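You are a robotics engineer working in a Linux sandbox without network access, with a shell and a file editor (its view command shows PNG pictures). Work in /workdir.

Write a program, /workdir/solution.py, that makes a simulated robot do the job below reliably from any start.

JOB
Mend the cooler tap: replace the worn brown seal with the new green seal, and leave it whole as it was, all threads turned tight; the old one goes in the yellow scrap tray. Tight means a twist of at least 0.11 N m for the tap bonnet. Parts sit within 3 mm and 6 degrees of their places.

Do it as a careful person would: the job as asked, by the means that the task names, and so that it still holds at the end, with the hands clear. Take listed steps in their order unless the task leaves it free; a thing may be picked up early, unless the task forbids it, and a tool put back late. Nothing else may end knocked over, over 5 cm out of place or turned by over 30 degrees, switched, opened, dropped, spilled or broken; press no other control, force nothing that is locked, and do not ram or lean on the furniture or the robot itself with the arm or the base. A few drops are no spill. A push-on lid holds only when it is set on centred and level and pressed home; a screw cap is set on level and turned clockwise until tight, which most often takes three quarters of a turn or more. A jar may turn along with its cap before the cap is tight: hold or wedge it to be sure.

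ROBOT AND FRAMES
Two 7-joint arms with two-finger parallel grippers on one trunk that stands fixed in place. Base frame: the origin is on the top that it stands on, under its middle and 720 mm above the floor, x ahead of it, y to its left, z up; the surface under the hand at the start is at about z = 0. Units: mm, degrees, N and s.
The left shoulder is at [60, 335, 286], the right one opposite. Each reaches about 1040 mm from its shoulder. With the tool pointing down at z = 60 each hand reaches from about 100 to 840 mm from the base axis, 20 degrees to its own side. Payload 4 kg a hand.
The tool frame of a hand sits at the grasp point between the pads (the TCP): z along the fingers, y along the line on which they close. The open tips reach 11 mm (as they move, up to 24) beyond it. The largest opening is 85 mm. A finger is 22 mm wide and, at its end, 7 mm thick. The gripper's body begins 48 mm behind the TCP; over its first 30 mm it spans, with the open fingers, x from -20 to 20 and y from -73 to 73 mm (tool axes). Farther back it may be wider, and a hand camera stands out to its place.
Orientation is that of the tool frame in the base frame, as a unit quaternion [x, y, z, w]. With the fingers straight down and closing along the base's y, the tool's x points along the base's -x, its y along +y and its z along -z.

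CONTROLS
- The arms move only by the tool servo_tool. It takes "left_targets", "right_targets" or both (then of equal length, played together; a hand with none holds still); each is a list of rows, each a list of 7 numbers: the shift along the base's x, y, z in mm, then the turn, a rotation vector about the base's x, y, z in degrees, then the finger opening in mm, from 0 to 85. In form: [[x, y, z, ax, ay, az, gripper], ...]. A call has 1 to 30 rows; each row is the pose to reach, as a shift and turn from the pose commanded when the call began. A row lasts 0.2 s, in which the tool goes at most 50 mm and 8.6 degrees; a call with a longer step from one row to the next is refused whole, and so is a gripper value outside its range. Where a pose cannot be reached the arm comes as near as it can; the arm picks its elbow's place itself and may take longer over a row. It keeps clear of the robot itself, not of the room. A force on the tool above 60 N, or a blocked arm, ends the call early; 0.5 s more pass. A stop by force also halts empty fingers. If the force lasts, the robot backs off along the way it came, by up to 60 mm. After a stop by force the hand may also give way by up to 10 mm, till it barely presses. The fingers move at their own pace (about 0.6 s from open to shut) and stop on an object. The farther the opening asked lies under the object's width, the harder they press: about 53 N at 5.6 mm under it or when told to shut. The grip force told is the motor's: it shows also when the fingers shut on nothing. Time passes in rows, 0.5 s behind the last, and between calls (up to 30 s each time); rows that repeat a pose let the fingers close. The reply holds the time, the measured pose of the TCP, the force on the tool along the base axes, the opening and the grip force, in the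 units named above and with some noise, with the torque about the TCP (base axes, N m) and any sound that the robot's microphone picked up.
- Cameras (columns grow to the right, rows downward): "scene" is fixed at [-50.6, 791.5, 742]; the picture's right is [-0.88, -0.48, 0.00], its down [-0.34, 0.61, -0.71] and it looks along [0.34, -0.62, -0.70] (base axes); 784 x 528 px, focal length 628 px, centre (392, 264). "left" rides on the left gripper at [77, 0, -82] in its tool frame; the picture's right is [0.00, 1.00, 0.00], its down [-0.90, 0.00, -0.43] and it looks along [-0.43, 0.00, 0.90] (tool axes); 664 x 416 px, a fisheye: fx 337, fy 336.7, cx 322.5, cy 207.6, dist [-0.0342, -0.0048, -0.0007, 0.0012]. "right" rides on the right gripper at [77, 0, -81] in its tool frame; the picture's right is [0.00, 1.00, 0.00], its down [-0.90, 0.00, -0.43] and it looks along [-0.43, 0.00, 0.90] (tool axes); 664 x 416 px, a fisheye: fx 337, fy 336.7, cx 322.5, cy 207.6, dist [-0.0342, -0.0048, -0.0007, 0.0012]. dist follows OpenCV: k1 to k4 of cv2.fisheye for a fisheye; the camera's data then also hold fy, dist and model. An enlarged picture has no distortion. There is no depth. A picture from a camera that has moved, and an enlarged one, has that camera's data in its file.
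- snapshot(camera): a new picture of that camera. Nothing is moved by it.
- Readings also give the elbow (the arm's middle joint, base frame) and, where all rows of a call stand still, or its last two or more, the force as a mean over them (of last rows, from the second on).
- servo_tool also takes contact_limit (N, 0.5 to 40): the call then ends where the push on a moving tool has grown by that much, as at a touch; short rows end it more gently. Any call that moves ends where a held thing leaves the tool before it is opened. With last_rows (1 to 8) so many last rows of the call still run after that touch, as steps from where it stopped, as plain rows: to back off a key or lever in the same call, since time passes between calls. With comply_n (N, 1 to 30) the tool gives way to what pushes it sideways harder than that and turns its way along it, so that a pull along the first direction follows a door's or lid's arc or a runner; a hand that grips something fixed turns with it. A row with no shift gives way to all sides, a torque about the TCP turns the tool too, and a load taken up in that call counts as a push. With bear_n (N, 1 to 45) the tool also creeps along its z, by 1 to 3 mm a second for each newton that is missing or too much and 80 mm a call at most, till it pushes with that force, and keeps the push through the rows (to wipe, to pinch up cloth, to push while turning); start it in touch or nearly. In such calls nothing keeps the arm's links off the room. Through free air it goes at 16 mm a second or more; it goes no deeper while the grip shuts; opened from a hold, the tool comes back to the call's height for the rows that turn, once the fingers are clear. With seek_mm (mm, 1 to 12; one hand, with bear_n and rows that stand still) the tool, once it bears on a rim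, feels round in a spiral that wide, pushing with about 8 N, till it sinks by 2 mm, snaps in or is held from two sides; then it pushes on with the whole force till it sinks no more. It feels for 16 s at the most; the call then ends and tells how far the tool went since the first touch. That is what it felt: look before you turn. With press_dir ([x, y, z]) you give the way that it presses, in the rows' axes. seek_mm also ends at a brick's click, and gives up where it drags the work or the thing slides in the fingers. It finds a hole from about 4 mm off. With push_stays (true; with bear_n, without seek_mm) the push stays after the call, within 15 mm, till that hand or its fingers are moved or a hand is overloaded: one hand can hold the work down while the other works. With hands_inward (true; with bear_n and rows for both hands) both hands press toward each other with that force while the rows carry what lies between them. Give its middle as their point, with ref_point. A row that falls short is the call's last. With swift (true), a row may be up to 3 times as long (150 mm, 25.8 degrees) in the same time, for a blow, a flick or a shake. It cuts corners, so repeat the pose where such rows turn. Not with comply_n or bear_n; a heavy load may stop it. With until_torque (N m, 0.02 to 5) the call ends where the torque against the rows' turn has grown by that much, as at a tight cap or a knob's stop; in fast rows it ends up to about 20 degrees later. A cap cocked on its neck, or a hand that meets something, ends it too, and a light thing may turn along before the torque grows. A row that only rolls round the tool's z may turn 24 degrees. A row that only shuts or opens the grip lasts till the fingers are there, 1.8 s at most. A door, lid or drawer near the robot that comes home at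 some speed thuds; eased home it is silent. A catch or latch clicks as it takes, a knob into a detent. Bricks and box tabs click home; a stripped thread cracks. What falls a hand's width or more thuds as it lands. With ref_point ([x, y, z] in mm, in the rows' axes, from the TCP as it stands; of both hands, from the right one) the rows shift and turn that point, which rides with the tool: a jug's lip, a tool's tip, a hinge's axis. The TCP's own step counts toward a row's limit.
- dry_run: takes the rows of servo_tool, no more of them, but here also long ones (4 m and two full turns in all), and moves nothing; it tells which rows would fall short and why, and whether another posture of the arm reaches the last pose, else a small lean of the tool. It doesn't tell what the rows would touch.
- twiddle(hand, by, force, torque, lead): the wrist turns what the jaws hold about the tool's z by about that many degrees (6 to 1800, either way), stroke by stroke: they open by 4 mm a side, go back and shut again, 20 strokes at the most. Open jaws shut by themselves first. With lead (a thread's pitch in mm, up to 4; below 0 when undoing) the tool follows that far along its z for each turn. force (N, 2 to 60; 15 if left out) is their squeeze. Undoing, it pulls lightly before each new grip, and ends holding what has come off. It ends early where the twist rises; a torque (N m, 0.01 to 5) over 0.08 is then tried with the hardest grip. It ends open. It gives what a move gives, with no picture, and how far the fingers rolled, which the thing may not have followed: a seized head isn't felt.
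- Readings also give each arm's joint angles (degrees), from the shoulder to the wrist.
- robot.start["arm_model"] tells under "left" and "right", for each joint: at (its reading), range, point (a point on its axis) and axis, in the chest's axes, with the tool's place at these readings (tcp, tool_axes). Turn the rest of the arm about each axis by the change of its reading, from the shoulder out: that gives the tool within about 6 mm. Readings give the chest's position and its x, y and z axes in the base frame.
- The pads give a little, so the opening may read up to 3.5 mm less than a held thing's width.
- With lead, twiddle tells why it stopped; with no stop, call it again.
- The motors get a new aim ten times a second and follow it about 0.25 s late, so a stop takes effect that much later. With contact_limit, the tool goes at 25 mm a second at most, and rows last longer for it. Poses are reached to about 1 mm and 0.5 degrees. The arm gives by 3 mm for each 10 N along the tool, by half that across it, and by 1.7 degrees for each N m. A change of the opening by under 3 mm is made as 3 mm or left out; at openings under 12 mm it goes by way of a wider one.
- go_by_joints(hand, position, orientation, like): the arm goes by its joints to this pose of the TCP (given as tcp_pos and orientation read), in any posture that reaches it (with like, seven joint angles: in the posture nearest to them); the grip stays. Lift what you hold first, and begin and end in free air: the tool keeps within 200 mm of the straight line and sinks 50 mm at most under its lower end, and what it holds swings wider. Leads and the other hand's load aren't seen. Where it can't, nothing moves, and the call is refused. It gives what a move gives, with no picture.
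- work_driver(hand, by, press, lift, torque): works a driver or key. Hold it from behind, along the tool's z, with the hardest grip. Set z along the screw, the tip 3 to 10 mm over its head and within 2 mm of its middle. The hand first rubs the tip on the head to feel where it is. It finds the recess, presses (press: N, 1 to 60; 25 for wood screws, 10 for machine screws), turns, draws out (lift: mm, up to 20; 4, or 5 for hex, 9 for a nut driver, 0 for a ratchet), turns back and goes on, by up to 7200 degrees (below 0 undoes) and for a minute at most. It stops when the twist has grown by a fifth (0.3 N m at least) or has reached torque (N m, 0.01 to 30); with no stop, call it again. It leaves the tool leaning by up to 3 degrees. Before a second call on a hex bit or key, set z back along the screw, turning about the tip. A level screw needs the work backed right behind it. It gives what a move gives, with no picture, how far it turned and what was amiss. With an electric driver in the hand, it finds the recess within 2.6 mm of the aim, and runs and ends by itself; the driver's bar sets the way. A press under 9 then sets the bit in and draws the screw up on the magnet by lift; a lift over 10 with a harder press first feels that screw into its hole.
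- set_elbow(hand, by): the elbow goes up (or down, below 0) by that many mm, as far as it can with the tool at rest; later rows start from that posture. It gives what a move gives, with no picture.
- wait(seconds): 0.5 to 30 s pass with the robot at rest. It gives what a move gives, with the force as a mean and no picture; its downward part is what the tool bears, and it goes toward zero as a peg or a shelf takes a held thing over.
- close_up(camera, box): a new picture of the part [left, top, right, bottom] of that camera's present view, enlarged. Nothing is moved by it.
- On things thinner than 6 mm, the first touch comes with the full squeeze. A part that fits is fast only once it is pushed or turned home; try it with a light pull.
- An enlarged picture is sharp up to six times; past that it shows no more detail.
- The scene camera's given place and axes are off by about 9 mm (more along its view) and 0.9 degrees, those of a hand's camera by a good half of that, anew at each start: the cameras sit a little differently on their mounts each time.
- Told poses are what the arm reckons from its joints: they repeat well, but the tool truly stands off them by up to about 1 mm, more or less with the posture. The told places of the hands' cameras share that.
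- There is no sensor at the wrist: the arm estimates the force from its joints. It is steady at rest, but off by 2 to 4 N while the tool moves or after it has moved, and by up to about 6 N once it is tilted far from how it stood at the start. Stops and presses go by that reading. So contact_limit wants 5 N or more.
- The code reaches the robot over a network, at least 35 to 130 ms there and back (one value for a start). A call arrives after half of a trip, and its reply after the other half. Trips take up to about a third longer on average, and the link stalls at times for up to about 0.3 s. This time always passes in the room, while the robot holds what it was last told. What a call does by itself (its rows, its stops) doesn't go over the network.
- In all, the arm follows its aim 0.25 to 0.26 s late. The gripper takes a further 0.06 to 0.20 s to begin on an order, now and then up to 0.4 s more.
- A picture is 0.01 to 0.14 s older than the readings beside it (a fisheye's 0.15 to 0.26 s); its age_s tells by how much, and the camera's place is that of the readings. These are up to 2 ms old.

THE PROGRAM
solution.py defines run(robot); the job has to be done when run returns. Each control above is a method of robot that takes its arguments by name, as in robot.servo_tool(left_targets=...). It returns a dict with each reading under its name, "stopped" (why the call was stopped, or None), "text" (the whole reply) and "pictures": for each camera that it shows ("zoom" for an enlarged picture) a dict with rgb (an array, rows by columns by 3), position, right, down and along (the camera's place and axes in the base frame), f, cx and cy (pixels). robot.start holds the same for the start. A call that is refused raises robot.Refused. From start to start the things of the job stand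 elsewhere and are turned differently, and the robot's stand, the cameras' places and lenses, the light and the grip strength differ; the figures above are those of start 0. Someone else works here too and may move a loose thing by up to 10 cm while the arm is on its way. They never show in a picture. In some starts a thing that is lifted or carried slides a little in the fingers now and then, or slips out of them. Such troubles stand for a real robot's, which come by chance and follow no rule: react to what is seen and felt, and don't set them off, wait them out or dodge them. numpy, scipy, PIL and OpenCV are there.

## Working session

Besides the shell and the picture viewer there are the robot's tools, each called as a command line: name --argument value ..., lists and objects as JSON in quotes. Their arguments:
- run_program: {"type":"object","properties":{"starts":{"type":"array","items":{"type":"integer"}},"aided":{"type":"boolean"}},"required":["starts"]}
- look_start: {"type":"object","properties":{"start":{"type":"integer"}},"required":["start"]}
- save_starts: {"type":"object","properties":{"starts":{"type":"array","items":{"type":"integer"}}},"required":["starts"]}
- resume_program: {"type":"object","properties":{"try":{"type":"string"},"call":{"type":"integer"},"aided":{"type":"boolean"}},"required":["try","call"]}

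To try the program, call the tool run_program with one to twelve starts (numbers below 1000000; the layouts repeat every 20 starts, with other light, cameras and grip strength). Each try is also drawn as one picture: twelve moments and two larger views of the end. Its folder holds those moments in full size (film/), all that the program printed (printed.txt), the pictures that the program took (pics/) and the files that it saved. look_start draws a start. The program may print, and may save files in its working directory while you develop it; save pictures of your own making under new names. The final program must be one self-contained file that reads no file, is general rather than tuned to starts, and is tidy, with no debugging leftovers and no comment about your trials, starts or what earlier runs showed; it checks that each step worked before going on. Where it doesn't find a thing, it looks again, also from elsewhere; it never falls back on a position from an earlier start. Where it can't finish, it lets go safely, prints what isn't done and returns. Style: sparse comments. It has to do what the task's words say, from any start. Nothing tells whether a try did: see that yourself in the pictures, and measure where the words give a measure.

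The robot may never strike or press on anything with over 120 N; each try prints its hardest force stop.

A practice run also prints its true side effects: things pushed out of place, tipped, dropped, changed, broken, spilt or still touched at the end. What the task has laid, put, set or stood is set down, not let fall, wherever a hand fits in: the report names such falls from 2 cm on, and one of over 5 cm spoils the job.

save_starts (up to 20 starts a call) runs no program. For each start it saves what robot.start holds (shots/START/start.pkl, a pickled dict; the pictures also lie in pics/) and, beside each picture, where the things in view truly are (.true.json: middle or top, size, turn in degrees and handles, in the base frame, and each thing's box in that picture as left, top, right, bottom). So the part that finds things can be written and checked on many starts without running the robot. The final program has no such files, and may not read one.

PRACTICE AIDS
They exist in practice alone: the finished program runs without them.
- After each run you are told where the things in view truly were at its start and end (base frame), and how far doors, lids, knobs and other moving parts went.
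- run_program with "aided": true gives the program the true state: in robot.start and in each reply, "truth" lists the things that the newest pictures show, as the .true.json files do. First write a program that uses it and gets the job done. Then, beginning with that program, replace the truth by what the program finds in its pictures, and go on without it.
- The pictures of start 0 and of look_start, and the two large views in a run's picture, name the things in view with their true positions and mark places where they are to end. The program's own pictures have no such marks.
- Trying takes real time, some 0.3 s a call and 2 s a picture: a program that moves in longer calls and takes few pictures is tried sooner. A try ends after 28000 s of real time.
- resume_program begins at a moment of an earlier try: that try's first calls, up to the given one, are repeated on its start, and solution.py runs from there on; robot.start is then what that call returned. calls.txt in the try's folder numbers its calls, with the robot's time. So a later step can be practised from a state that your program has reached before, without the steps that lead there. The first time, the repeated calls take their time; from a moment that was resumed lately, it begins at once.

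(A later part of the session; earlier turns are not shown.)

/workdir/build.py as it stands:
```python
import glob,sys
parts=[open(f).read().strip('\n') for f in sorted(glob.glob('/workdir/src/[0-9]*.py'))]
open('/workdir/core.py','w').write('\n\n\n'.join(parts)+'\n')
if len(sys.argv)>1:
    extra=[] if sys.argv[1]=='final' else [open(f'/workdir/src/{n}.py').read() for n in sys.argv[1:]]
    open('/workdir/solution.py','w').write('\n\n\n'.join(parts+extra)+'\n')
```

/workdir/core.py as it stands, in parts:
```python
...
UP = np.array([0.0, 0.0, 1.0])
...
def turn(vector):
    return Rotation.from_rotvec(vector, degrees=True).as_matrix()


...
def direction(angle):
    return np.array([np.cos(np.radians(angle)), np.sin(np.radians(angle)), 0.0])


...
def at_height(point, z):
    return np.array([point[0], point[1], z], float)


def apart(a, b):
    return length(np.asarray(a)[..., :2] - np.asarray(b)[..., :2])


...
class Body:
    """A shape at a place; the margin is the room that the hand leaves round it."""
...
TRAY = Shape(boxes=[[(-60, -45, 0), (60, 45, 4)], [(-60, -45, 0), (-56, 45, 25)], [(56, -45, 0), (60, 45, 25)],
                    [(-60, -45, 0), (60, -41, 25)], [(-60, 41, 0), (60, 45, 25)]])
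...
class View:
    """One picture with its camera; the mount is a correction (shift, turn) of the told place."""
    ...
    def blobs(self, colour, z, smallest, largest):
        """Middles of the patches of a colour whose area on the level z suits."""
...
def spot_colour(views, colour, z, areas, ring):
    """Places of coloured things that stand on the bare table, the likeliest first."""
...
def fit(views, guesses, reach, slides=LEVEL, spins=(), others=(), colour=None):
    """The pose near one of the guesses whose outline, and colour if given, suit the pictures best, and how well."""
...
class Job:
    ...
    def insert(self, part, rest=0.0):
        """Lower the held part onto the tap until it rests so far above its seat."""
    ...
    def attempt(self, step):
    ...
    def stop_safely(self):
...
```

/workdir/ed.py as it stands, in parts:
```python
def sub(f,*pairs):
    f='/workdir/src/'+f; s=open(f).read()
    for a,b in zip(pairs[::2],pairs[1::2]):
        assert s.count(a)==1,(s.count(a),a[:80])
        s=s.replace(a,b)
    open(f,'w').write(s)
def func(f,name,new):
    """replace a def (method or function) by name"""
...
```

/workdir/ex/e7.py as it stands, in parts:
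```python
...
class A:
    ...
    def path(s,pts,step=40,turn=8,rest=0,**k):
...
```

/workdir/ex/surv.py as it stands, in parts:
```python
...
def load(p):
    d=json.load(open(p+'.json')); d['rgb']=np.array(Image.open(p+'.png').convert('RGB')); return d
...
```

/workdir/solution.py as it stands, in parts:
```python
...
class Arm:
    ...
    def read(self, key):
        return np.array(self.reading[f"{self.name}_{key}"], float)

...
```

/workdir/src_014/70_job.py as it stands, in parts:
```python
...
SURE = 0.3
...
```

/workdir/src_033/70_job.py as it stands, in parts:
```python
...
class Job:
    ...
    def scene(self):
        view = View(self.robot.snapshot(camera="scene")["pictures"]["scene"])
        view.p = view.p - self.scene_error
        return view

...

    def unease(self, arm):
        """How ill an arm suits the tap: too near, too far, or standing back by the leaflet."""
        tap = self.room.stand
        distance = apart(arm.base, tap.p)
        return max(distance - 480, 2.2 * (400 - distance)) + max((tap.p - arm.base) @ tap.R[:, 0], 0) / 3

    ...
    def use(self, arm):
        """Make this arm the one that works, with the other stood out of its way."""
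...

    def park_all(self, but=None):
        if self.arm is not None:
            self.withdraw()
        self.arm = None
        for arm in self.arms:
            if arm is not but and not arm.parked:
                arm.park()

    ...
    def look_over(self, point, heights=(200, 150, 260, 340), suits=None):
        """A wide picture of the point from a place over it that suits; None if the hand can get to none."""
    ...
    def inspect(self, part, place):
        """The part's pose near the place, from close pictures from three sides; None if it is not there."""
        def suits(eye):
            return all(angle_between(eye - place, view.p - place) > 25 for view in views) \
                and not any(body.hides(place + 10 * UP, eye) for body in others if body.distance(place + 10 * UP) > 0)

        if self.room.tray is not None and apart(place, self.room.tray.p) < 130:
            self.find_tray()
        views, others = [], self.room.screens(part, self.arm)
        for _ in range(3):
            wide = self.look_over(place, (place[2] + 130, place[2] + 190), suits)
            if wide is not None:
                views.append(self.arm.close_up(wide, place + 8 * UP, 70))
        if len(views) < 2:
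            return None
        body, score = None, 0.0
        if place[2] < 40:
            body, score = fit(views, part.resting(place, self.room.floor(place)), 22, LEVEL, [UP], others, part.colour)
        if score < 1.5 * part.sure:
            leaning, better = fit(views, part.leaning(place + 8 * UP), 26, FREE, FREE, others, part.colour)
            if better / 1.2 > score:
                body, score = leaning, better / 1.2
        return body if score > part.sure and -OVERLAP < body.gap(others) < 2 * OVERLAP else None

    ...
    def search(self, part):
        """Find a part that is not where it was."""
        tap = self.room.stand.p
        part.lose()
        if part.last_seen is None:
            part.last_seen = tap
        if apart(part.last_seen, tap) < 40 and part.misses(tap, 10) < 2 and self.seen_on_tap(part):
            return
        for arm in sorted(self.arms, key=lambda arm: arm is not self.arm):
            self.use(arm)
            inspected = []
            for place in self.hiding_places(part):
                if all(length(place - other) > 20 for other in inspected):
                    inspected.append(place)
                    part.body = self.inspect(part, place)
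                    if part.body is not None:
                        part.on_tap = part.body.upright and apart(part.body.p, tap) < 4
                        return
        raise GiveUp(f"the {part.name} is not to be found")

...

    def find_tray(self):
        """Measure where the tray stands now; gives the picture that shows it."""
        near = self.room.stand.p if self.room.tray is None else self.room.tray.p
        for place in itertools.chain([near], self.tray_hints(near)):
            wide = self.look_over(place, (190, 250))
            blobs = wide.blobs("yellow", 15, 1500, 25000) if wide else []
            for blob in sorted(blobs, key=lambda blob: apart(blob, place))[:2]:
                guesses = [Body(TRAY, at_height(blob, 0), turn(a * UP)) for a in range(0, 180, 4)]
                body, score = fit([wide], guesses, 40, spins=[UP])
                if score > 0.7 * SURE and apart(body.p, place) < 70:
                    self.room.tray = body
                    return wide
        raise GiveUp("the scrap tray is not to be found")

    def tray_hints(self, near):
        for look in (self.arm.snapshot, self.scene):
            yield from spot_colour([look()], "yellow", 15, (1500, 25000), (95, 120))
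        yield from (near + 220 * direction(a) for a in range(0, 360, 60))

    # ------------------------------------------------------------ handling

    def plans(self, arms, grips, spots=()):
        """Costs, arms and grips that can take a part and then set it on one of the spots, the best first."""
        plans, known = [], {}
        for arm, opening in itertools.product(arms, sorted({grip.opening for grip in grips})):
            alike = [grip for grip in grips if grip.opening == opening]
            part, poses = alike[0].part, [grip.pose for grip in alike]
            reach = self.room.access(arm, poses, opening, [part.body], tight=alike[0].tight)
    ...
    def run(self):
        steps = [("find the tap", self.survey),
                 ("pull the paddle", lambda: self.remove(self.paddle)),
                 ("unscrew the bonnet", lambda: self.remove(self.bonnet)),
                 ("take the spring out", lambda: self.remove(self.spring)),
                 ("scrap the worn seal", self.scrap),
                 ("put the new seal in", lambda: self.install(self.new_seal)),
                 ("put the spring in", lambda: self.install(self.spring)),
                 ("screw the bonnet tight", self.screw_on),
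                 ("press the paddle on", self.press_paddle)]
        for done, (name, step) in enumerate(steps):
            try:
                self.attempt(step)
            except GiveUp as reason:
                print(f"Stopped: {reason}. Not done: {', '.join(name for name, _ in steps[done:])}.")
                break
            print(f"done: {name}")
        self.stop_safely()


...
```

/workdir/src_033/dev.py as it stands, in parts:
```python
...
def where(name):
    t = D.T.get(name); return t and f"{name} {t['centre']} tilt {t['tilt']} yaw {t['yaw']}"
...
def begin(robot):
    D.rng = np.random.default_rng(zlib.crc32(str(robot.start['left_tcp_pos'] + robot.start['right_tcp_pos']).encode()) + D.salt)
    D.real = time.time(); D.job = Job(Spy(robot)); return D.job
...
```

```bash
cd /workdir && python3 build.py && cat > ex/t9.py <<'E'
import sys,json,glob,time; sys.path.insert(0,'/workdir')
from core import *
from PIL import Image
np.set_printoptions(suppress=True,precision=1,linewidth=200)
d='runs/034_start227/pics/'
for n in (171,172,177,181,185,191,196,200):
    j=json.load(open(d+f'{n}_left.json')); j['rgb']=np.array(Image.open(d+f'{n}_left.png').convert('RGB'))
    v=View(j)
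    print(n,v.p,'spot',spot_colour([v],"yellow",15,(1500,25000),(95,120)))
    for blob in v.blobs("yellow",15,1500,25000):
        t=time.time()
        guesses=[Body(TRAY,at_height(blob,0),turn(a*UP)) for a in range(0,180,4)]
        body,score=fit([v],guesses,40,spins=[UP])
        print('   ',blob,body.p,round(score,2),round(time.time()-t,1))
E
python3 ex/t9.py; grep -n "" runs/034_start227/calls.txt | sed -n 160,205p | cut -c1-150
```

```text
171 [ 238.6 -313.2  281.3] spot []
172 [ 238.6 -313.2  281.3] spot []
177 [ 439. -318.  281.] spot [array([ 259.6, -570.9,   15. ])]
    [ 264.8 -564.4   15. ] [ 259.8 -571.     0. ] 0.57 1.1
    [ 259.6 -570.9   15. ] [ 259.8 -571.     0. ] 0.57 1.0
181 [ 386.5 -225.9  271.4] spot []
185 [ 182.9 -214.3  272. ] spot []
191 [ 135.8 -232.8  294.7] spot [array([ 257.8, -577.9,   15. ])]
    [ 257.8 -577.9   15. ] [ 256.5 -577.4    0. ] 0.63 1.1
196 [ 189.3 -433.3  253.1] spot [array([ 259.7, -577.5,   15. ])]
    [ 259.7 -577.5   15. ] [ 257.8 -575.3    0. ] 0.61 1.1
200 [ 332.8 -480.5  335.7] spot [array([ 260.4, -573.7,   15. ])]
    [ 254.1 -534.2   15. ] [ 260.9 -572.6    0. ] 0.61 1.1
    [ 260.4 -573.7   15. ] [ 260.8 -572.6    0. ] 0.61 1.1
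160:160 254.8 s servo_tool
161:161 257.6 s set_elbow
162:162 258.4 s servo_tool
163:163 258.4 s snapshot
164:164 260.5 s dry_run
165:165 263.4 s servo_tool
166:166 264.2 s servo_tool
167:167 264.2 s snapshot
168:168 265.9 s dry_run
169:169 268.6 s servo_tool
170:170 269.3 s servo_tool
171:171 269.4 s snapshot
172:172 279.0 s servo_tool
173:173 285.4 s servo_tool
174:174 289.4 s servo_tool
175:175 290.3 s servo_tool
176:176 293.1 s servo_tool
177:177 293.3 s dry_run
178:178 297.3 s servo_tool
179:179 298.8 s set_elbow
```

```bash
cd /workdir && cat > /tmp/e1.py <<'E'
from ed import *
func('70_job.py','find_tray','''
    def find_tray(self):
        """Measure where the tray stands now; gives the picture that shows it."""
        for arm in [self.arm] if self.held else self.arms_in_turn():
            self.use(arm)
            for place in self.tray_hints():
                for _ in range(2):
                    wide = self.look_over(place, (190, 250))
                    tray = self.fit_tray(wide, place) if wide else None
                    if tray is None:
                        break
                    if apart(tray.p, place) < 70:
                        self.room.tray = tray
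                        return wide
                    place = tray.p
        raise (Trouble if self.held else GiveUp)("the scrap tray is not to be found")

    def fit_tray(self, wide, place):
        """The tray that a wide picture shows nearest to the place, or None."""
        blobs = filter(self.room.on_bench, wide.blobs("yellow", 15, 1500, 25000))
        for blob in sorted(blobs, key=lambda blob: apart(blob, place))[:3]:
            guesses = [Body(TRAY, at_height(blob, 0), turn(a * UP)) for a in range(0, 180, 4)]
            body, score = fit([wide], guesses, 40, spins=[UP])
            if score > (0.7 if apart(body.p, place) < 70 else 1) * SURE:
                return body
        return None
''')
func('70_job.py','tray_hints','''
    def tray_hints(self):
        near = self.room.stand.p if self.room.tray is None else self.room.tray.p
        yield near
        yield from filter(self.room.on_bench, spot_colour([self.scene()], "yellow", 15, (1500, 25000), (95, 120)))
        yield from filter(self.room.on_bench, (near + 220 * direction(a) for a in (0, 180, 60, 240, 120, 300)))
''')
sub('70_job.py',
'''        for arm in sorted(self.arms, key=lambda arm: arm is not self.arm):
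            self.use(arm)
            inspected''','''        for arm in self.arms_in_turn():
            self.use(arm)
            inspected''',
'''    def park_all(self, but=None):''','''    def arms_in_turn(self):
        return sorted(self.arms, key=lambda arm: arm is not self.arm)

    def park_all(self, but=None):''',
'''    def unease(self, arm):''','''    def take_stock(self):
        """Look for the tray and the new seal if they have not shown yet."""
        if self.room.tray is None:
            self.find_tray()
        if self.new_seal.body is None:
            self.search(self.new_seal)

    def unease(self, arm):''',
'''                 ("pull the paddle", ''','''                 ("find the tray and the new seal", self.take_stock),
                 ("pull the paddle", ''')
E
PYTHONPATH=. python3 /tmp/e1.py && python3 build.py && cat src/dev.py src/drop.py && cat sh.sh && python3 - <<'E'
import json,glob,numpy as np
for n in range(1000,1020):
    T={}
    for f in glob.glob(f'/workdir/shots/{n}/pics/*.true.json'):
        d=json.load(open(f)); d=d if isinstance(d,list) else d.get('things',d)
        for t in d:
            if 'centre' in t: T[t['name']]=t
    if not T: continue
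    tap=np.array(T['tap bonnet']['centre'][:2]); a=np.radians(T['blue tap paddle']['yaw']-90); R=np.array([[np.cos(a),-np.sin(a)],[np.sin(a),np.cos(a)]])
    print(n,tap,[(k,np.round((np.array(T[k]['centre'][:2])-tap)@R)) for k in('new green seal','yellow scrap tray') if k in T])
E
```

```text
# ---- development only: logging against the truth
import pickle, time, traceback, sys, zlib
np.set_printoptions(suppress=True, precision=1, linewidth=200)
NAMES = {'paddle': 'blue tap paddle', 'bonnet': 'tap bonnet', 'spring': 'tap spring', 'worn seal': 'worn brown seal', 'new seal': 'new green seal'}
class D: t = 0; T = {}; log = []; job = None; rel = None; held = None; calls = 0; trace = []; drop = 0; salt = 0; most = 3; rng = None; due = None
def say(*a): print(f'[{D.t:5.0f} #{D.calls}]', *a)
def where(name):
    t = D.T.get(name); return t and f"{name} {t['centre']} tilt {t['tilt']} yaw {t['yaw']}"
class Spy:
    def __init__(s, r): s.r = r; s.start = r.start; s.Refused = r.Refused; s.note(r.start)
    def note(s, r):
        D.t = r.get('time', D.t); j = D.job
        held = NAMES[j.held.part.name] if j and j.held else None
        if held != D.held:
            D.rel = None; D.held = held; D.due = None
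            if held and D.most > 0 and D.rng.uniform() < D.drop: D.due = int(D.rng.integers(5, 32))
        for t in r.get('truth', []):
            if 'centre' not in t or t['name'] == 'thing': continue
            o = D.T.get(t['name']); D.T[t['name']] = t
            if t['name'] == held:
                h = j.arm.name
                if h + '_tcp_pos' not in r: continue
                R = Rotation.from_quat(r[h + '_orientation']).as_matrix()
                rel = np.r_[(np.array(t['centre']) - r[h + '_tcp_pos']) @ R, t['tilt'] if abs(j.held.tilt - j.held.pose.tilt) < 5 else 0]
                if D.rel is None: D.rel = rel
                elif np.abs(rel - D.rel).max() > 2.6 and abs(j.held.pose.tilt) < 5: say('SLID', held, D.rel, rel, 'at', r[h + '_tcp_pos']); D.rel = rel
            elif o and np.abs(np.array(o['centre']) - t['centre']).max() > 12: say('MOVED', t['name'], o['centre'], t['centre'], 'tilt', t['tilt'], 'yaw', t['yaw'])
    def __getattr__(s, k):
        def f(**a):
            h = a.get('hand') or ('left' if 'left_targets' in a else 'right'); fake = False
            if k == 'servo_tool' and D.due is not None and D.job.held and len(a) == 1 and a[h + '_targets'][-1][6] == 0:
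                rows = a[h + '_targets']
                if D.due < len(rows):
                    rows = rows[:D.due + 2]
                    for row in rows[D.due:]: row[6] = D.job.held.opening
                    a = {h + '_targets': rows}; fake = True; D.due = None; D.most -= 1
                else: D.due -= len(rows)
            try: r = getattr(s.r, k)(**a)
            except s.Refused as e: say('REFUSED', k, e); raise
            D.calls += 1
            if k == 'dry_run':
                for q in r:
                    if 'fall short' in q: say('dry', str(r[q])[:200])
                return r
            if fake: r = dict(r, stopped='PROVOKED: the held thing left the tool'); D.rel = None
            s.note(r)
            if h + '_tcp_pos' in r and k != 'snapshot':
                D.trace.append(f"#{D.calls} t{D.t:.0f} {sys._getframe(3).f_code.co_name}/{sys._getframe(4).f_code.co_name} {k} {h} {r[h + '_tcp_pos']} F{r[h + '_ft_force']} T{r[h + '_torque']} w{r[h + '_grip_width']} j{np.round(r[h + '_joint angles']).astype(int)} | " + ' '.join(f"{n[:3]}{D.T[m]['centre']}/{D.T[m]['tilt']}" for n, m in NAMES.items() if m in D.T) + ' ' + str(r['stopped'] or '')[:60])
            if k in ('servo_tool', 'go_by_joints') and (r['stopped'] or r.get('heard') or 'out of reach' in r['text'] or k == 'go_by_joints'):
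                say(k, {q: v for q, v in a.items() if q in ('contact_limit', 'until_torque', 'seek_mm')}, h, r[h + '_tcp_pos'], 'F', r[h + '_ft_force'], 'Tz', r[h + '_torque'][2], 'w', r[h + '_grip_width'], np.round(r[h + '_joint angles']).astype(int), (r['stopped'] or '')[:200].replace('the force on the tool changed by as much as was asked', 'TOUCH').split('; the')[0], r.get('heard', ''), 'OOR' * ('out of reach' in r['text']))
            return r
        return f
_fit = fit
def sname(sh): return [k for k, v in globals().items() if v is sh][0]
def pack(v):
    if not hasattr(v, 'packed'): v.packed = dict(jpg=cv2.imencode('.jpg', (v.rgb - 3).astype(np.uint8), [1, 97])[1], cam=dict(p=v.p, R=v.R, focal=v.focal, centre=v.centre, dist=v.dist, grey=v.grey), hand=v.hand and (v.hand.p, v.hand.R, float(D.job.arm.read('grip_width'))))
    return v.packed
def fit(views, guesses, reach, slides=LEVEL, spins=(), others=(), colour=None):
    t = time.process_time(); body, score = _fit(views, guesses, reach, slides, spins, others, colour)
    shape = sname(body.shape); fr = sys._getframe(1)
    while fr.f_code.co_name.startswith('<'): fr = fr.f_back
    part = fr.f_locals.get('part'); fn = fr.f_code.co_name
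    if shape == 'TAP': return body, score
    name = NAMES[part.name] if part else {'TRAY': 'yellow scrap tray'}.get(shape, 'tap bonnet')
    tr = D.T.get(name) if shape != 'RIM' else D.T.get('worn brown seal'); hull = body.shape.hull; c = body.world((hull.min(0) + hull.max(0)) / 2 if shape != 'HEAD' else [0, 0, 69])
    if fn != 'judge' or score > 0.15: say('fit', fn, shape, len(views), len(guesses), 'p', body.p, 'yaw', round(heading(body.R[:, 0]), 1), 'tilt', round(angle_between(body.R[:, 2], UP)), 'score', round(score, 2), f"err {c - tr['centre']} {tr['yaw']} {tr['tilt']}" if tr else '', 'cpu', round(time.process_time() - t, 1), 'log', len(D.log))
    D.log.append(dict(fn=fn, name=name, shape=shape, **pack(views[0]), views=[pack(v) for v in views], guess=[(g.p, g.R) for g in guesses[:150]], n=len(guesses), place=fr.f_locals.get('place'), args=(reach, slides, spins), colour=colour, others=[(sname(o.shape), o.p.copy(), o.R) for o in others], body=(body.p.copy(), body.R), score=score, truth=tr))
    return body, score
_cal = calibrate
def calibrate(views, centre):
    m = _cal(views, centre); say('calibrate', centre, len(views), None if m is None else np.round(m, 2).tolist(), views[0].grey); return m
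def _trace(cls, n):
    f = getattr(cls, n)
    def g(s, *a, **k):
        name = s.held.part.name if s.held else None
        r = f(s, *a, **k); name = name or (s.held.part.name if s.held else a and getattr(a[0], 'name', None))
        say(n, '->', r.p if isinstance(r, Pose) else r, s.arm.name, s.arm.pose.p, round(s.arm.roll(s.arm.pose)), round(s.arm.pose.tilt), 'TIGHT' * bool(s.held and s.held.tight), '|', where(NAMES.get(name)) if name else ''); return r
    setattr(cls, n, g)
for _n in ('pick', 'set_down', 'twist', 'strokes', 'search', 'insert'): _trace(Job, _n)
_bare = Job.is_bare
def _is_bare(s, spot):
    r = _bare(s, spot)
    if not r: say('NOT BARE', spot)
    return r
Job.is_bare = _is_bare
def begin(robot):
    D.rng = np.random.default_rng(zlib.crc32(str(robot.start['left_tcp_pos'] + robot.start['right_tcp_pos']).encode()) + D.salt)
    D.real = time.time(); D.job = Job(Spy(robot)); return D.job
def end():
    pickle.dump(D.log, open('log.pkl', 'wb')); open('trace.txt', 'w').write('\n'.join(D.trace)); say('END real', round(time.time() - D.real), '|', *[where(n) for n in NAMES.values()]); print(' ' * 3000)
def run(robot):
    try: begin(robot).run()
    except Exception: traceback.print_exc(file=sys.stdout)
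    end()
D.drop, D.salt, D.most = 0.45, 2, 3
#!/bin/bash
# sh.sh RUN : short story of each start
for d in /workdir/runs/$1_*; do echo "== $(basename $d) $(grep -c '^done' $d/printed.txt) done; $(grep END $d/printed.txt)"; grep -E "SLID|MOVED|PROVOKED|trying again|Stopped|Traceback|Error|REFUSED|NOT BARE|OOR|dry|could not|blocked" $d/printed.txt | cut -c1-${2:-200} | head -${3:-8}; done
1000 [238. 300.] [('new green seal', array([  43., -212.])), ('yellow scrap tray', array([-20., 220.]))]
1001 [188.   0.] [('new green seal', array([ -11., -183.])), ('yellow scrap tray', array([-20., 220.]))]
1002 [350. -62.] [('new green seal', array([-29.,  94.])), ('yellow scrap tray', array([-20., 220.]))]
1003 [350. -62.] [('new green seal', array([ -83., -175.])), ('yellow scrap tray', array([-20., 220.]))]
1004 [238. 300.] [('new green seal', array([  76., -153.])), ('yellow scrap tray', array([-20., 220.]))]
1005 [288. 300.] [('new green seal', array([  82., -114.])), ('yellow scrap tray', array([-20., 220.]))]
1006 [288. 300.] [('new green seal', array([-118.,  -29.])), ('yellow scrap tray', array([-20., 220.]))]
1007 [ 238. -350.] [('new green seal', array([-153., -183.])), ('yellow scrap tray', array([-20., 220.]))]
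1008 [288. 300.] [('new green seal', array([189.,  85.])), ('yellow scrap tray', array([-20., 220.]))]
1009 [188.   0.] [('new green seal', array([  -8., -195.])), ('yellow scrap tray', array([-20., 220.]))]
1010 [ 288. -200.] [('new green seal', array([  63., -211.]))]
1011 [350. -62.] [('new green seal', array([  21., -185.])), ('yellow scrap tray', array([-20., 220.]))]
1012 [350. -62.] [('new green seal', array([105.,   8.])), ('yellow scrap tray', array([-20., 220.]))]
1013 [350. -62.] [('new green seal', array([  -8., -116.])), ('yellow scrap tray', array([-20., 220.]))]
1014 [238. 300.] [('new green seal', array([119.,  24.])), ('yellow scrap tray', array([-20., 220.]))]
1015 [288. 300.] [('new green seal', array([116.,  94.])), ('yellow scrap tray', array([-20., 220.]))]
1016 [350. -62.] [('new green seal', array([126.,  10.])), ('yellow scrap tray', array([-20., 220.]))]
1017 [188.   0.] [('new green seal', array([ -15., -181.])), ('yellow scrap tray', array([-20., 220.]))]
1018 [350. -62.] [('new green seal', array([ -40., -127.])), ('yellow scrap tray', array([-20., 220.]))]
1019 [288. 300.] [('new green seal', array([ -55., -161.])), ('yellow scrap tray', array([-20., 220.]))]
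```

```bash
cd /workdir && cat > src/blind.py <<'E'
def spot_colour(*a, **k): return []
def run(robot):
    try:
        j = begin(robot); j.attempt(j.survey); j.attempt(j.take_stock)
        say('RESULT tray', j.room.tray.p, where('yellow scrap tray'), 'seal', j.new_seal.body.p, j.new_seal.on_tap, where('new green seal'))
        j.stop_safely()
    except Exception: traceback.print_exc(file=sys.stdout)
    end()
E
python3 build.py dev blind
```

```text
(no output)
```

run_program --starts '[227,87,90,86,88,101,102,103,84,92]' --aided true

```text
start 227: the program ran to its end; ended at 129 s after 96 calls; force stops 0; side effects: none; picture: runs/035_start227/film.png
truly, at the start (base frame, mm): new green seal middle [391.0, -167.0, 31.0], turned -125.0 degrees; tap bonnet middle [238.0, -350.0, 69.0], turned -90.0 degrees; blue tap paddle middle [217.0, -350.0, 97.0], turned -90.0 degrees; yellow scrap tray inside top [258.0, -570.0, 4.0], turned -90.0 degrees; yellow scrap tray middle [258.0, -570.0, 13.0], turned -90.0 degrees; cooler tap leaflet middle [529.0, -280.0, 133.0], turned -91.0 degrees; thing middle [429.0, -871.0, 43.0], turned 180.0 degrees; thing middle [428.0, 171.0, 42.0], turned 180.0 degrees; thing middle [606.0, 172.0, 43.0], turned 180.0 degrees; thing middle [605.0, -869.0, 44.0], turned 180.0 degrees
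truly, at the end (base frame, mm): new green seal middle [391.0, -167.0, 31.0], turned -125.0 degrees; tap bonnet middle [238.0, -350.0, 69.0], turned -90.0 degrees; blue tap paddle middle [217.0, -350.0, 97.0], turned -90.0 degrees; thing middle [428.0, 171.0, 42.0], turned 180.0 degrees

start 87: the program ran to its end; ended at 131 s after 95 calls; force stops 0; side effects: none; picture: runs/035_start87/film.png
truly, at the start (base frame, mm): new green seal middle [391.0, -167.0, 31.0], turned -125.0 degrees; tap bonnet middle [238.0, -350.0, 69.0], turned -90.0 degrees; blue tap paddle middle [217.0, -350.0, 97.0], turned -90.0 degrees; yellow scrap tray inside top [258.0, -570.0, 4.0], turned -90.0 degrees; cooler tap leaflet middle [529.0, -280.0, 133.0], turned -91.0 degrees; yellow scrap tray middle [258.0, -570.0, 13.0], turned -90.0 degrees; thing middle [428.0, 171.0, 42.0], turned 180.0 degrees
truly, at the end (base frame, mm): new green seal middle [391.0, -167.0, 31.0], turned -125.0 degrees; tap bonnet middle [238.0, -350.0, 69.0], turned -90.0 degrees; blue tap paddle middle [217.0, -350.0, 97.0], turned -90.0 degrees; yellow scrap tray inside top [258.0, -570.0, 4.0], turned -90.0 degrees; thing middle [428.0, 171.0, 42.0], turned 180.0 degrees

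start 90: the program ran to its end; ended at 132 s after 100 calls; force stops 0; side effects: none; picture: runs/035_start90/film.png
truly, at the start (base frame, mm): new green seal middle [225.0, 11.0, 31.0], turned 110.0 degrees; tap bonnet middle [288.0, -200.0, 69.0], turned -90.0 degrees; blue tap paddle middle [267.0, -200.0, 97.0], turned -90.0 degrees; yellow scrap tray inside top [183.0, -132.0, 4.0], turned 67.0 degrees; cooler tap leaflet middle [509.0, -128.0, 133.0], turned -73.0 degrees; thing middle [479.0, -721.0, 43.0], turned 180.0 degrees
truly, at the end (base frame, mm): new green seal middle [225.0, 11.0, 31.0], turned 110.0 degrees; tap bonnet middle [288.0, -200.0, 69.0], turned -90.0 degrees; blue tap paddle middle [267.0, -200.0, 97.0], turned -90.0 degrees; yellow scrap tray inside top [183.0, -132.0, 4.0], turned 67.0 degrees; cooler tap leaflet middle [509.0, -128.0, 133.0], turned -73.0 degrees

start 86: the program ran to its end; ended at 111 s after 78 calls; force stops 0; side effects: none; picture: runs/035_start86/film.png
truly, at the start (base frame, mm): new green seal middle [406.0, 329.0, 31.0], turned 110.0 degrees; tap bonnet middle [288.0, 300.0, 69.0], turned -90.0 degrees; blue tap paddle middle [267.0, 300.0, 97.0], turned -90.0 degrees; yellow scrap tray inside top [308.0, 80.0, 4.0], turned -90.0 degrees; yellow scrap tray middle [308.0, 80.0, 13.0], turned -90.0 degrees; cooler tap leaflet middle [567.0, 337.0, 133.0], turned -93.0 degrees; thing middle [479.0, -221.0, 43.0], turned 180.0 degrees
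truly, at the end (base frame, mm): new green seal middle [406.0, 329.0, 31.0], turned 110.0 degrees; tap bonnet middle [288.0, 300.0, 69.0], turned -90.0 degrees; blue tap paddle middle [267.0, 300.0, 97.0], turned -90.0 degrees; yellow scrap tray inside top [308.0, 80.0, 4.0], turned -90.0 degrees; yellow scrap tray middle [308.0, 80.0, 13.0], turned -90.0 degrees

start 88: the program ran to its end; ended at 106 s after 75 calls; force stops 0; side effects: none; picture: runs/035_start88/film.png
truly, at the start (base frame, mm): new green seal middle [99.0, 215.0, 31.0], turned 94.0 degrees; tap bonnet middle [288.0, 300.0, 69.0], turned -90.0 degrees; blue tap paddle middle [267.0, 300.0, 97.0], turned -90.0 degrees; yellow scrap tray inside top [308.0, 80.0, 4.0], turned -90.0 degrees; yellow scrap tray middle [308.0, 80.0, 13.0], turned -90.0 degrees; thing middle [479.0, -221.0, 43.0], turned 180.0 degrees; cooler tap leaflet middle [577.0, 367.0, 133.0], turned -106.0 degrees; thing middle [478.0, 821.0, 42.0], turned 180.0 degrees
truly, at the end (base frame, mm): new green seal middle [99.0, 215.0, 31.0], turned 94.0 degrees; tap bonnet middle [288.0, 300.0, 69.0], turned -90.0 degrees; blue tap paddle middle [267.0, 300.0, 97.0], turned -90.0 degrees; yellow scrap tray inside top [308.0, 80.0, 4.0], turned -90.0 degrees; yellow scrap tray middle [308.0, 80.0, 13.0], turned -90.0 degrees

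start 101: the program ran to its end; ended at 149 s after 102 calls; force stops 0; side effects: none; picture: runs/035_start101/film.png
truly, at the start (base frame, mm): new green seal middle [199.0, 184.0, 31.0], turned 133.0 degrees; tap bonnet middle [188.0, 0.0, 69.0], turned -90.0 degrees; blue tap paddle middle [167.0, 0.0, 97.0], turned -90.0 degrees; yellow scrap tray inside top [208.0, -220.0, 4.0], turned -90.0 degrees; cooler tap leaflet middle [532.0, -87.0, 133.0], turned -89.0 degrees; yellow scrap tray middle [208.0, -220.0, 13.0], turned -90.0 degrees; thing middle [379.0, -521.0, 43.0], turned 180.0 degrees
truly, at the end (base frame, mm): new green seal middle [199.0, 184.0, 31.0], turned 133.0 degrees; tap bonnet middle [188.0, 0.0, 69.0], turned -90.0 degrees; blue tap paddle middle [167.0, 0.0, 97.0], turned -90.0 degrees; yellow scrap tray inside top [208.0, -220.0, 4.0], turned -90.0 degrees; cooler tap leaflet middle [532.0, -87.0, 133.0], turned -89.0 degrees

start 102: the program ran to its end; ended at 105 s after 79 calls; force stops 0; side effects: none; picture: runs/035_start102/film.png
truly, at the start (base frame, mm): new green seal middle [444.0, -33.0, 31.0], turned -104.0 degrees; tap bonnet middle [350.0, -62.0, 69.0], turned 0.0 degrees; blue tap paddle middle [350.0, -83.0, 97.0], turned 0.0 degrees; yellow scrap tray inside top [570.0, -42.0, 4.0], turned 0.0 degrees; cooler tap leaflet middle [401.0, 229.0, 133.0], turned 16.0 degrees; yellow scrap tray middle [570.0, -42.0, 13.0], turned 0.0 degrees
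truly, at the end (base frame, mm): new green seal middle [444.0, -33.0, 31.0], turned -104.0 degrees; tap bonnet middle [350.0, -62.0, 69.0], turned 0.0 degrees; blue tap paddle middle [350.0, -83.0, 97.0], turned 0.0 degrees; yellow scrap tray inside top [570.0, -42.0, 4.0], turned 0.0 degrees

start 103: the program ran to its end; ended at 102 s after 76 calls; force stops 0; side effects: none; picture: runs/035_start103/film.png
truly, at the start (base frame, mm): new green seal middle [175.0, 22.0, 31.0], turned 116.0 degrees; tap bonnet middle [350.0, -62.0, 69.0], turned 0.0 degrees; blue tap paddle middle [350.0, -83.0, 97.0], turned 0.0 degrees; yellow scrap tray inside top [570.0, -42.0, 4.0], turned 0.0 degrees; cooler tap leaflet middle [433.0, 213.0, 133.0], turned -15.0 degrees; yellow scrap tray middle [570.0, -42.0, 13.0], turned 0.0 degrees
truly, at the end (base frame, mm): new green seal middle [175.0, 22.0, 31.0], turned 116.0 degrees; tap bonnet middle [350.0, -62.0, 69.0], turned 0.0 degrees; blue tap paddle middle [350.0, -83.0, 97.0], turned 0.0 degrees; yellow scrap tray inside top [570.0, -42.0, 4.0], turned 0.0 degrees

start 84: the program ran to its end; ended at 106 s after 70 calls; force stops 0; side effects: none; picture: runs/035_start84/film.png
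truly, at the start (base frame, mm): new green seal middle [162.0, 453.0, 31.0], turned 162.0 degrees; tap bonnet middle [238.0, 300.0, 69.0], turned -90.0 degrees; blue tap paddle middle [217.0, 300.0, 97.0], turned -90.0 degrees; yellow scrap tray inside top [258.0, 80.0, 4.0], turned -90.0 degrees; cooler tap leaflet middle [436.0, 397.0, 133.0], turned -94.0 degrees; yellow scrap tray middle [258.0, 80.0, 13.0], turned -90.0 degrees; thing middle [429.0, -221.0, 43.0], turned 180.0 degrees
truly, at the end (base frame, mm): new green seal middle [162.0, 453.0, 31.0], turned 162.0 degrees; tap bonnet middle [238.0, 300.0, 69.0], turned -90.0 degrees; blue tap paddle middle [217.0, 300.0, 97.0], turned -90.0 degrees; yellow scrap tray inside top [258.0, 80.0, 4.0], turned -90.0 degrees; yellow scrap tray middle [258.0, 80.0, 13.0], turned -90.0 degrees

start 92: the program ran to its end; ended at 100 s after 73 calls; force stops 0; side effects: none; picture: runs/035_start92/film.png
truly, at the start (base frame, mm): new green seal middle [358.0, -167.0, 31.0], turned -79.0 degrees; tap bonnet middle [350.0, -62.0, 69.0], turned 0.0 degrees; blue tap paddle middle [350.0, -83.0, 97.0], turned 0.0 degrees; yellow scrap tray inside top [570.0, -42.0, 4.0], turned 0.0 degrees; cooler tap leaflet middle [450.0, 174.0, 133.0], turned 11.0 degrees; yellow scrap tray middle [570.0, -42.0, 13.0], turned 0.0 degrees
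truly, at the end (base frame, mm): new green seal middle [358.0, -167.0, 31.0], turned -79.0 degrees; tap bonnet middle [350.0, -62.0, 69.0], turned 0.0 degrees; blue tap paddle middle [350.0, -83.0, 97.0], turned 0.0 degrees; yellow scrap tray inside top [570.0, -42.0, 4.0], turned 0.0 degrees
```

```bash
cd /workdir && for d in runs/035_*; do echo "== $d"; grep -E "RESULT|Traceback|trying|MOVED|fit_tray" $d/printed.txt | cut -c1-260; done
```

```text
== runs/035_start101
[   68 #41] fit fit_tray TRAY 1 45 p [ 207.9 -222.6    0. ] yaw 90.5 tilt 0 score 0.65 err [-0.1 -2.6 -0.5] -90.0 0 cpu 1.3 log 1
[   74 #45] fit fit_tray TRAY 1 45 p [ 207.4 -221.3    0. ] yaw 90.2 tilt 0 score 0.63 err [-0.6 -1.3 -0.5] -90.0 0 cpu 1.4 log 2
[  138 #99] RESULT tray [ 207.4 -221.3    0. ] yellow scrap tray [208.0, -220.0, 13.0] tilt 0 yaw -90.0 seal [199.4 182.4   0. ] False new green seal [199.0, 184.0, 31.0] tilt 0 yaw 133.0
== runs/035_start102
[   64 #44] fit fit_tray TRAY 1 45 p [570.2 -41.9   0. ] yaw -179.2 tilt 0 score 0.66 err [ 0.2  0.1 -0.5] 0.0 0 cpu 1.4 log 1
[   80 #61] fit fit_tray TRAY 1 45 p [570.2 -40.3   0. ] yaw 0.2 tilt 0 score 0.65 err [ 0.2  1.7 -0.5] 0.0 0 cpu 1.4 log 5
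[   96 #76] RESULT tray [570.2 -40.3   0. ] yellow scrap tray [570.0, -42.0, 13.0] tilt 0 yaw 0.0 seal [444.1 -32.1   0. ] False new green seal [444.0, -33.0, 31.0] tilt 0 yaw -104.0
== runs/035_start103
[   63 #44] fit fit_tray TRAY 1 45 p [570.8 -41.7   0. ] yaw -179.8 tilt 0 score 0.68 err [ 0.8  0.3 -0.5] 0.0 0 cpu 1.4 log 1
[   92 #73] RESULT tray [570.8 -41.7   0. ] yellow scrap tray [570.0, -42.0, 13.0] tilt 0 yaw 0.0 seal [175.5  22.2   0. ] False new green seal [175.0, 22.0, 31.0] tilt 0 yaw 116.0
== runs/035_start227
[   64 #44] fit fit_tray TRAY 1 45 p [ 255.6 -571.7    0. ] yaw 88.8 tilt 0 score 0.57 err [-2.4 -1.7 -0.5] -90.0 0 cpu 1.5 log 1
[   72 #49] fit fit_tray TRAY 1 45 p [ 259.3 -571.5    0. ] yaw 89.6 tilt 0 score 0.62 err [ 1.3 -1.5 -0.5] -90.0 0 cpu 1.4 log 2
[  120 #93] RESULT tray [ 259.3 -571.5    0. ] yellow scrap tray [258.0, -570.0, 13.0] tilt 0 yaw -90.0 seal [ 391.7 -167.7    0. ] False new green seal [391.0, -167.0, 31.0] tilt 0 yaw -125.0
== runs/035_start84
[   62 #39] fit fit_tray TRAY 1 45 p [257.1  78.5   0. ] yaw 90.8 tilt 0 score 0.64 err [-0.9 -1.5 -0.5] -90.0 0 cpu 1.3 log 1
[   67 #43] fit fit_tray TRAY 1 45 p [256.7  79.5   0. ] yaw 90.1 tilt 0 score 0.65 err [-1.3 -0.5 -0.5] -90.0 0 cpu 1.4 log 2
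[   93 #66] RESULT tray [256.7  79.5   0. ] yellow scrap tray [258.0, 80.0, 13.0] tilt 0 yaw -90.0 seal [161.5 452.6   0. ] False new green seal [162.0, 453.0, 31.0] tilt 0 yaw 162.0
== runs/035_start86
[   60 #39] fit fit_tray TRAY 1 45 p [309.6  78.7   0. ] yaw 90.0 tilt 0 score 0.63 err [ 1.6 -1.3 -0.5] -90.0 0 cpu 1.2 log 1
[   65 #43] fit fit_tray TRAY 1 45 p [307.6  79.3   0. ] yaw 90.1 tilt 0 score 0.63 err [-0.4 -0.7 -0.5] -90.0 0 cpu 1.3 log 2
[   99 #74] RESULT tray [307.6  79.3   0. ] yellow scrap tray [308.0, 80.0, 13.0] tilt 0 yaw -90.0 seal [405.9 329.    0. ] False new green seal [406.0, 329.0, 31.0] tilt 0 yaw 110.0
== runs/035_start87
[   65 #44] fit fit_tray TRAY 1 45 p [ 254.6 -573.8    0. ] yaw 89.0 tilt 0 score 0.57 err [-3.4 -3.8 -0.5] -90.0 0 cpu 1.5 log 1
[   72 #49] fit fit_tray TRAY 1 45 p [ 257.2 -572.1    0. ] yaw 89.7 tilt 0 score 0.61 err [-0.8 -2.1 -0.5] -90.0 0 cpu 1.3 log 2
[  122 #92] RESULT tray [ 257.2 -572.1    0. ] yellow scrap tray [258.0, -570.0, 13.0] tilt 0 yaw -90.0 seal [ 390.5 -168.6    0. ] False new green seal [391.0, -167.0, 31.0] tilt 0 yaw -125.0
== runs/035_start88
[   61 #39] fit fit_tray TRAY 1 45 p [308.8  79.2   0. ] yaw 90.6 tilt 0 score 0.65 err [ 0.8 -0.8 -0.5] -90.0 0 cpu 1.3 log 1
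[   66 #43] fit fit_tray TRAY 1 45 p [307.3  80.4   0. ] yaw 90.2 tilt 0 score 0.63 err [-0.7  0.4 -0.5] -90.0 0 cpu 1.4 log 2
[   94 #71] RESULT tray [307.3  80.4   0. ] yellow scrap tray [308.0, 80.0, 13.0] tilt 0 yaw -90.0 seal [ 98.6 215.6   0. ] False new green seal [99.0, 215.0, 31.0] tilt 0 yaw 94.0
== runs/035_start90
[   62 #40] fit fit_tray TRAY 1 45 p [ 180.8 -131.3    0. ] yaw 67.1 tilt 0 score 0.55 err [-2.2  0.7 -0.5] 67.0 0 cpu 1.5 log 1
[   66 #44] fit fit_tray TRAY 1 45 p [ 182.3 -131.     0. ] yaw 67.3 tilt 0 score 0.65 err [-0.7  1.  -0.5] 67.0 0 cpu 1.4 log 2
[   80 #60] fit fit_tray TRAY 1 45 p [ 181.5 -131.     0. ] yaw 67.4 tilt 0 score 0.64 err [-1.5  1.  -0.5] 67.0 0 cpu 1.4 log 4
[  124 #97] RESULT tray [ 181.5 -131.     0. ] yellow scrap tray [183.0, -132.0, 13.0] tilt 0 yaw 67.0 seal [223.2  11.7   0. ] False new green seal [225.0, 11.0, 31.0] tilt 0 yaw 110.0
== runs/035_start92
[   65 #44] fit fit_tray TRAY 1 45 p [570.5 -41.8   0. ] yaw 0.0 tilt 0 score 0.64 err [ 0.5  0.2 -0.5] 0.0 0 cpu 1.4 log 1
[   91 #70] RESULT tray [570.5 -41.8   0. ] yellow scrap tray [570.0, -42.0, 13.0] tilt 0 yaw 0.0 seal [ 359.  -166.6    0. ] False new green seal [358.0, -167.0, 31.0] tilt 0 yaw -79.0
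```

```bash
cd /workdir && python3 build.py final && awk 'length>120' solution.py | wc -l && python3 -c "import ast;ast.parse(open('solution.py').read())" && cp -r src src_036 && cp solution.py final_036.py
```

```text
0
```

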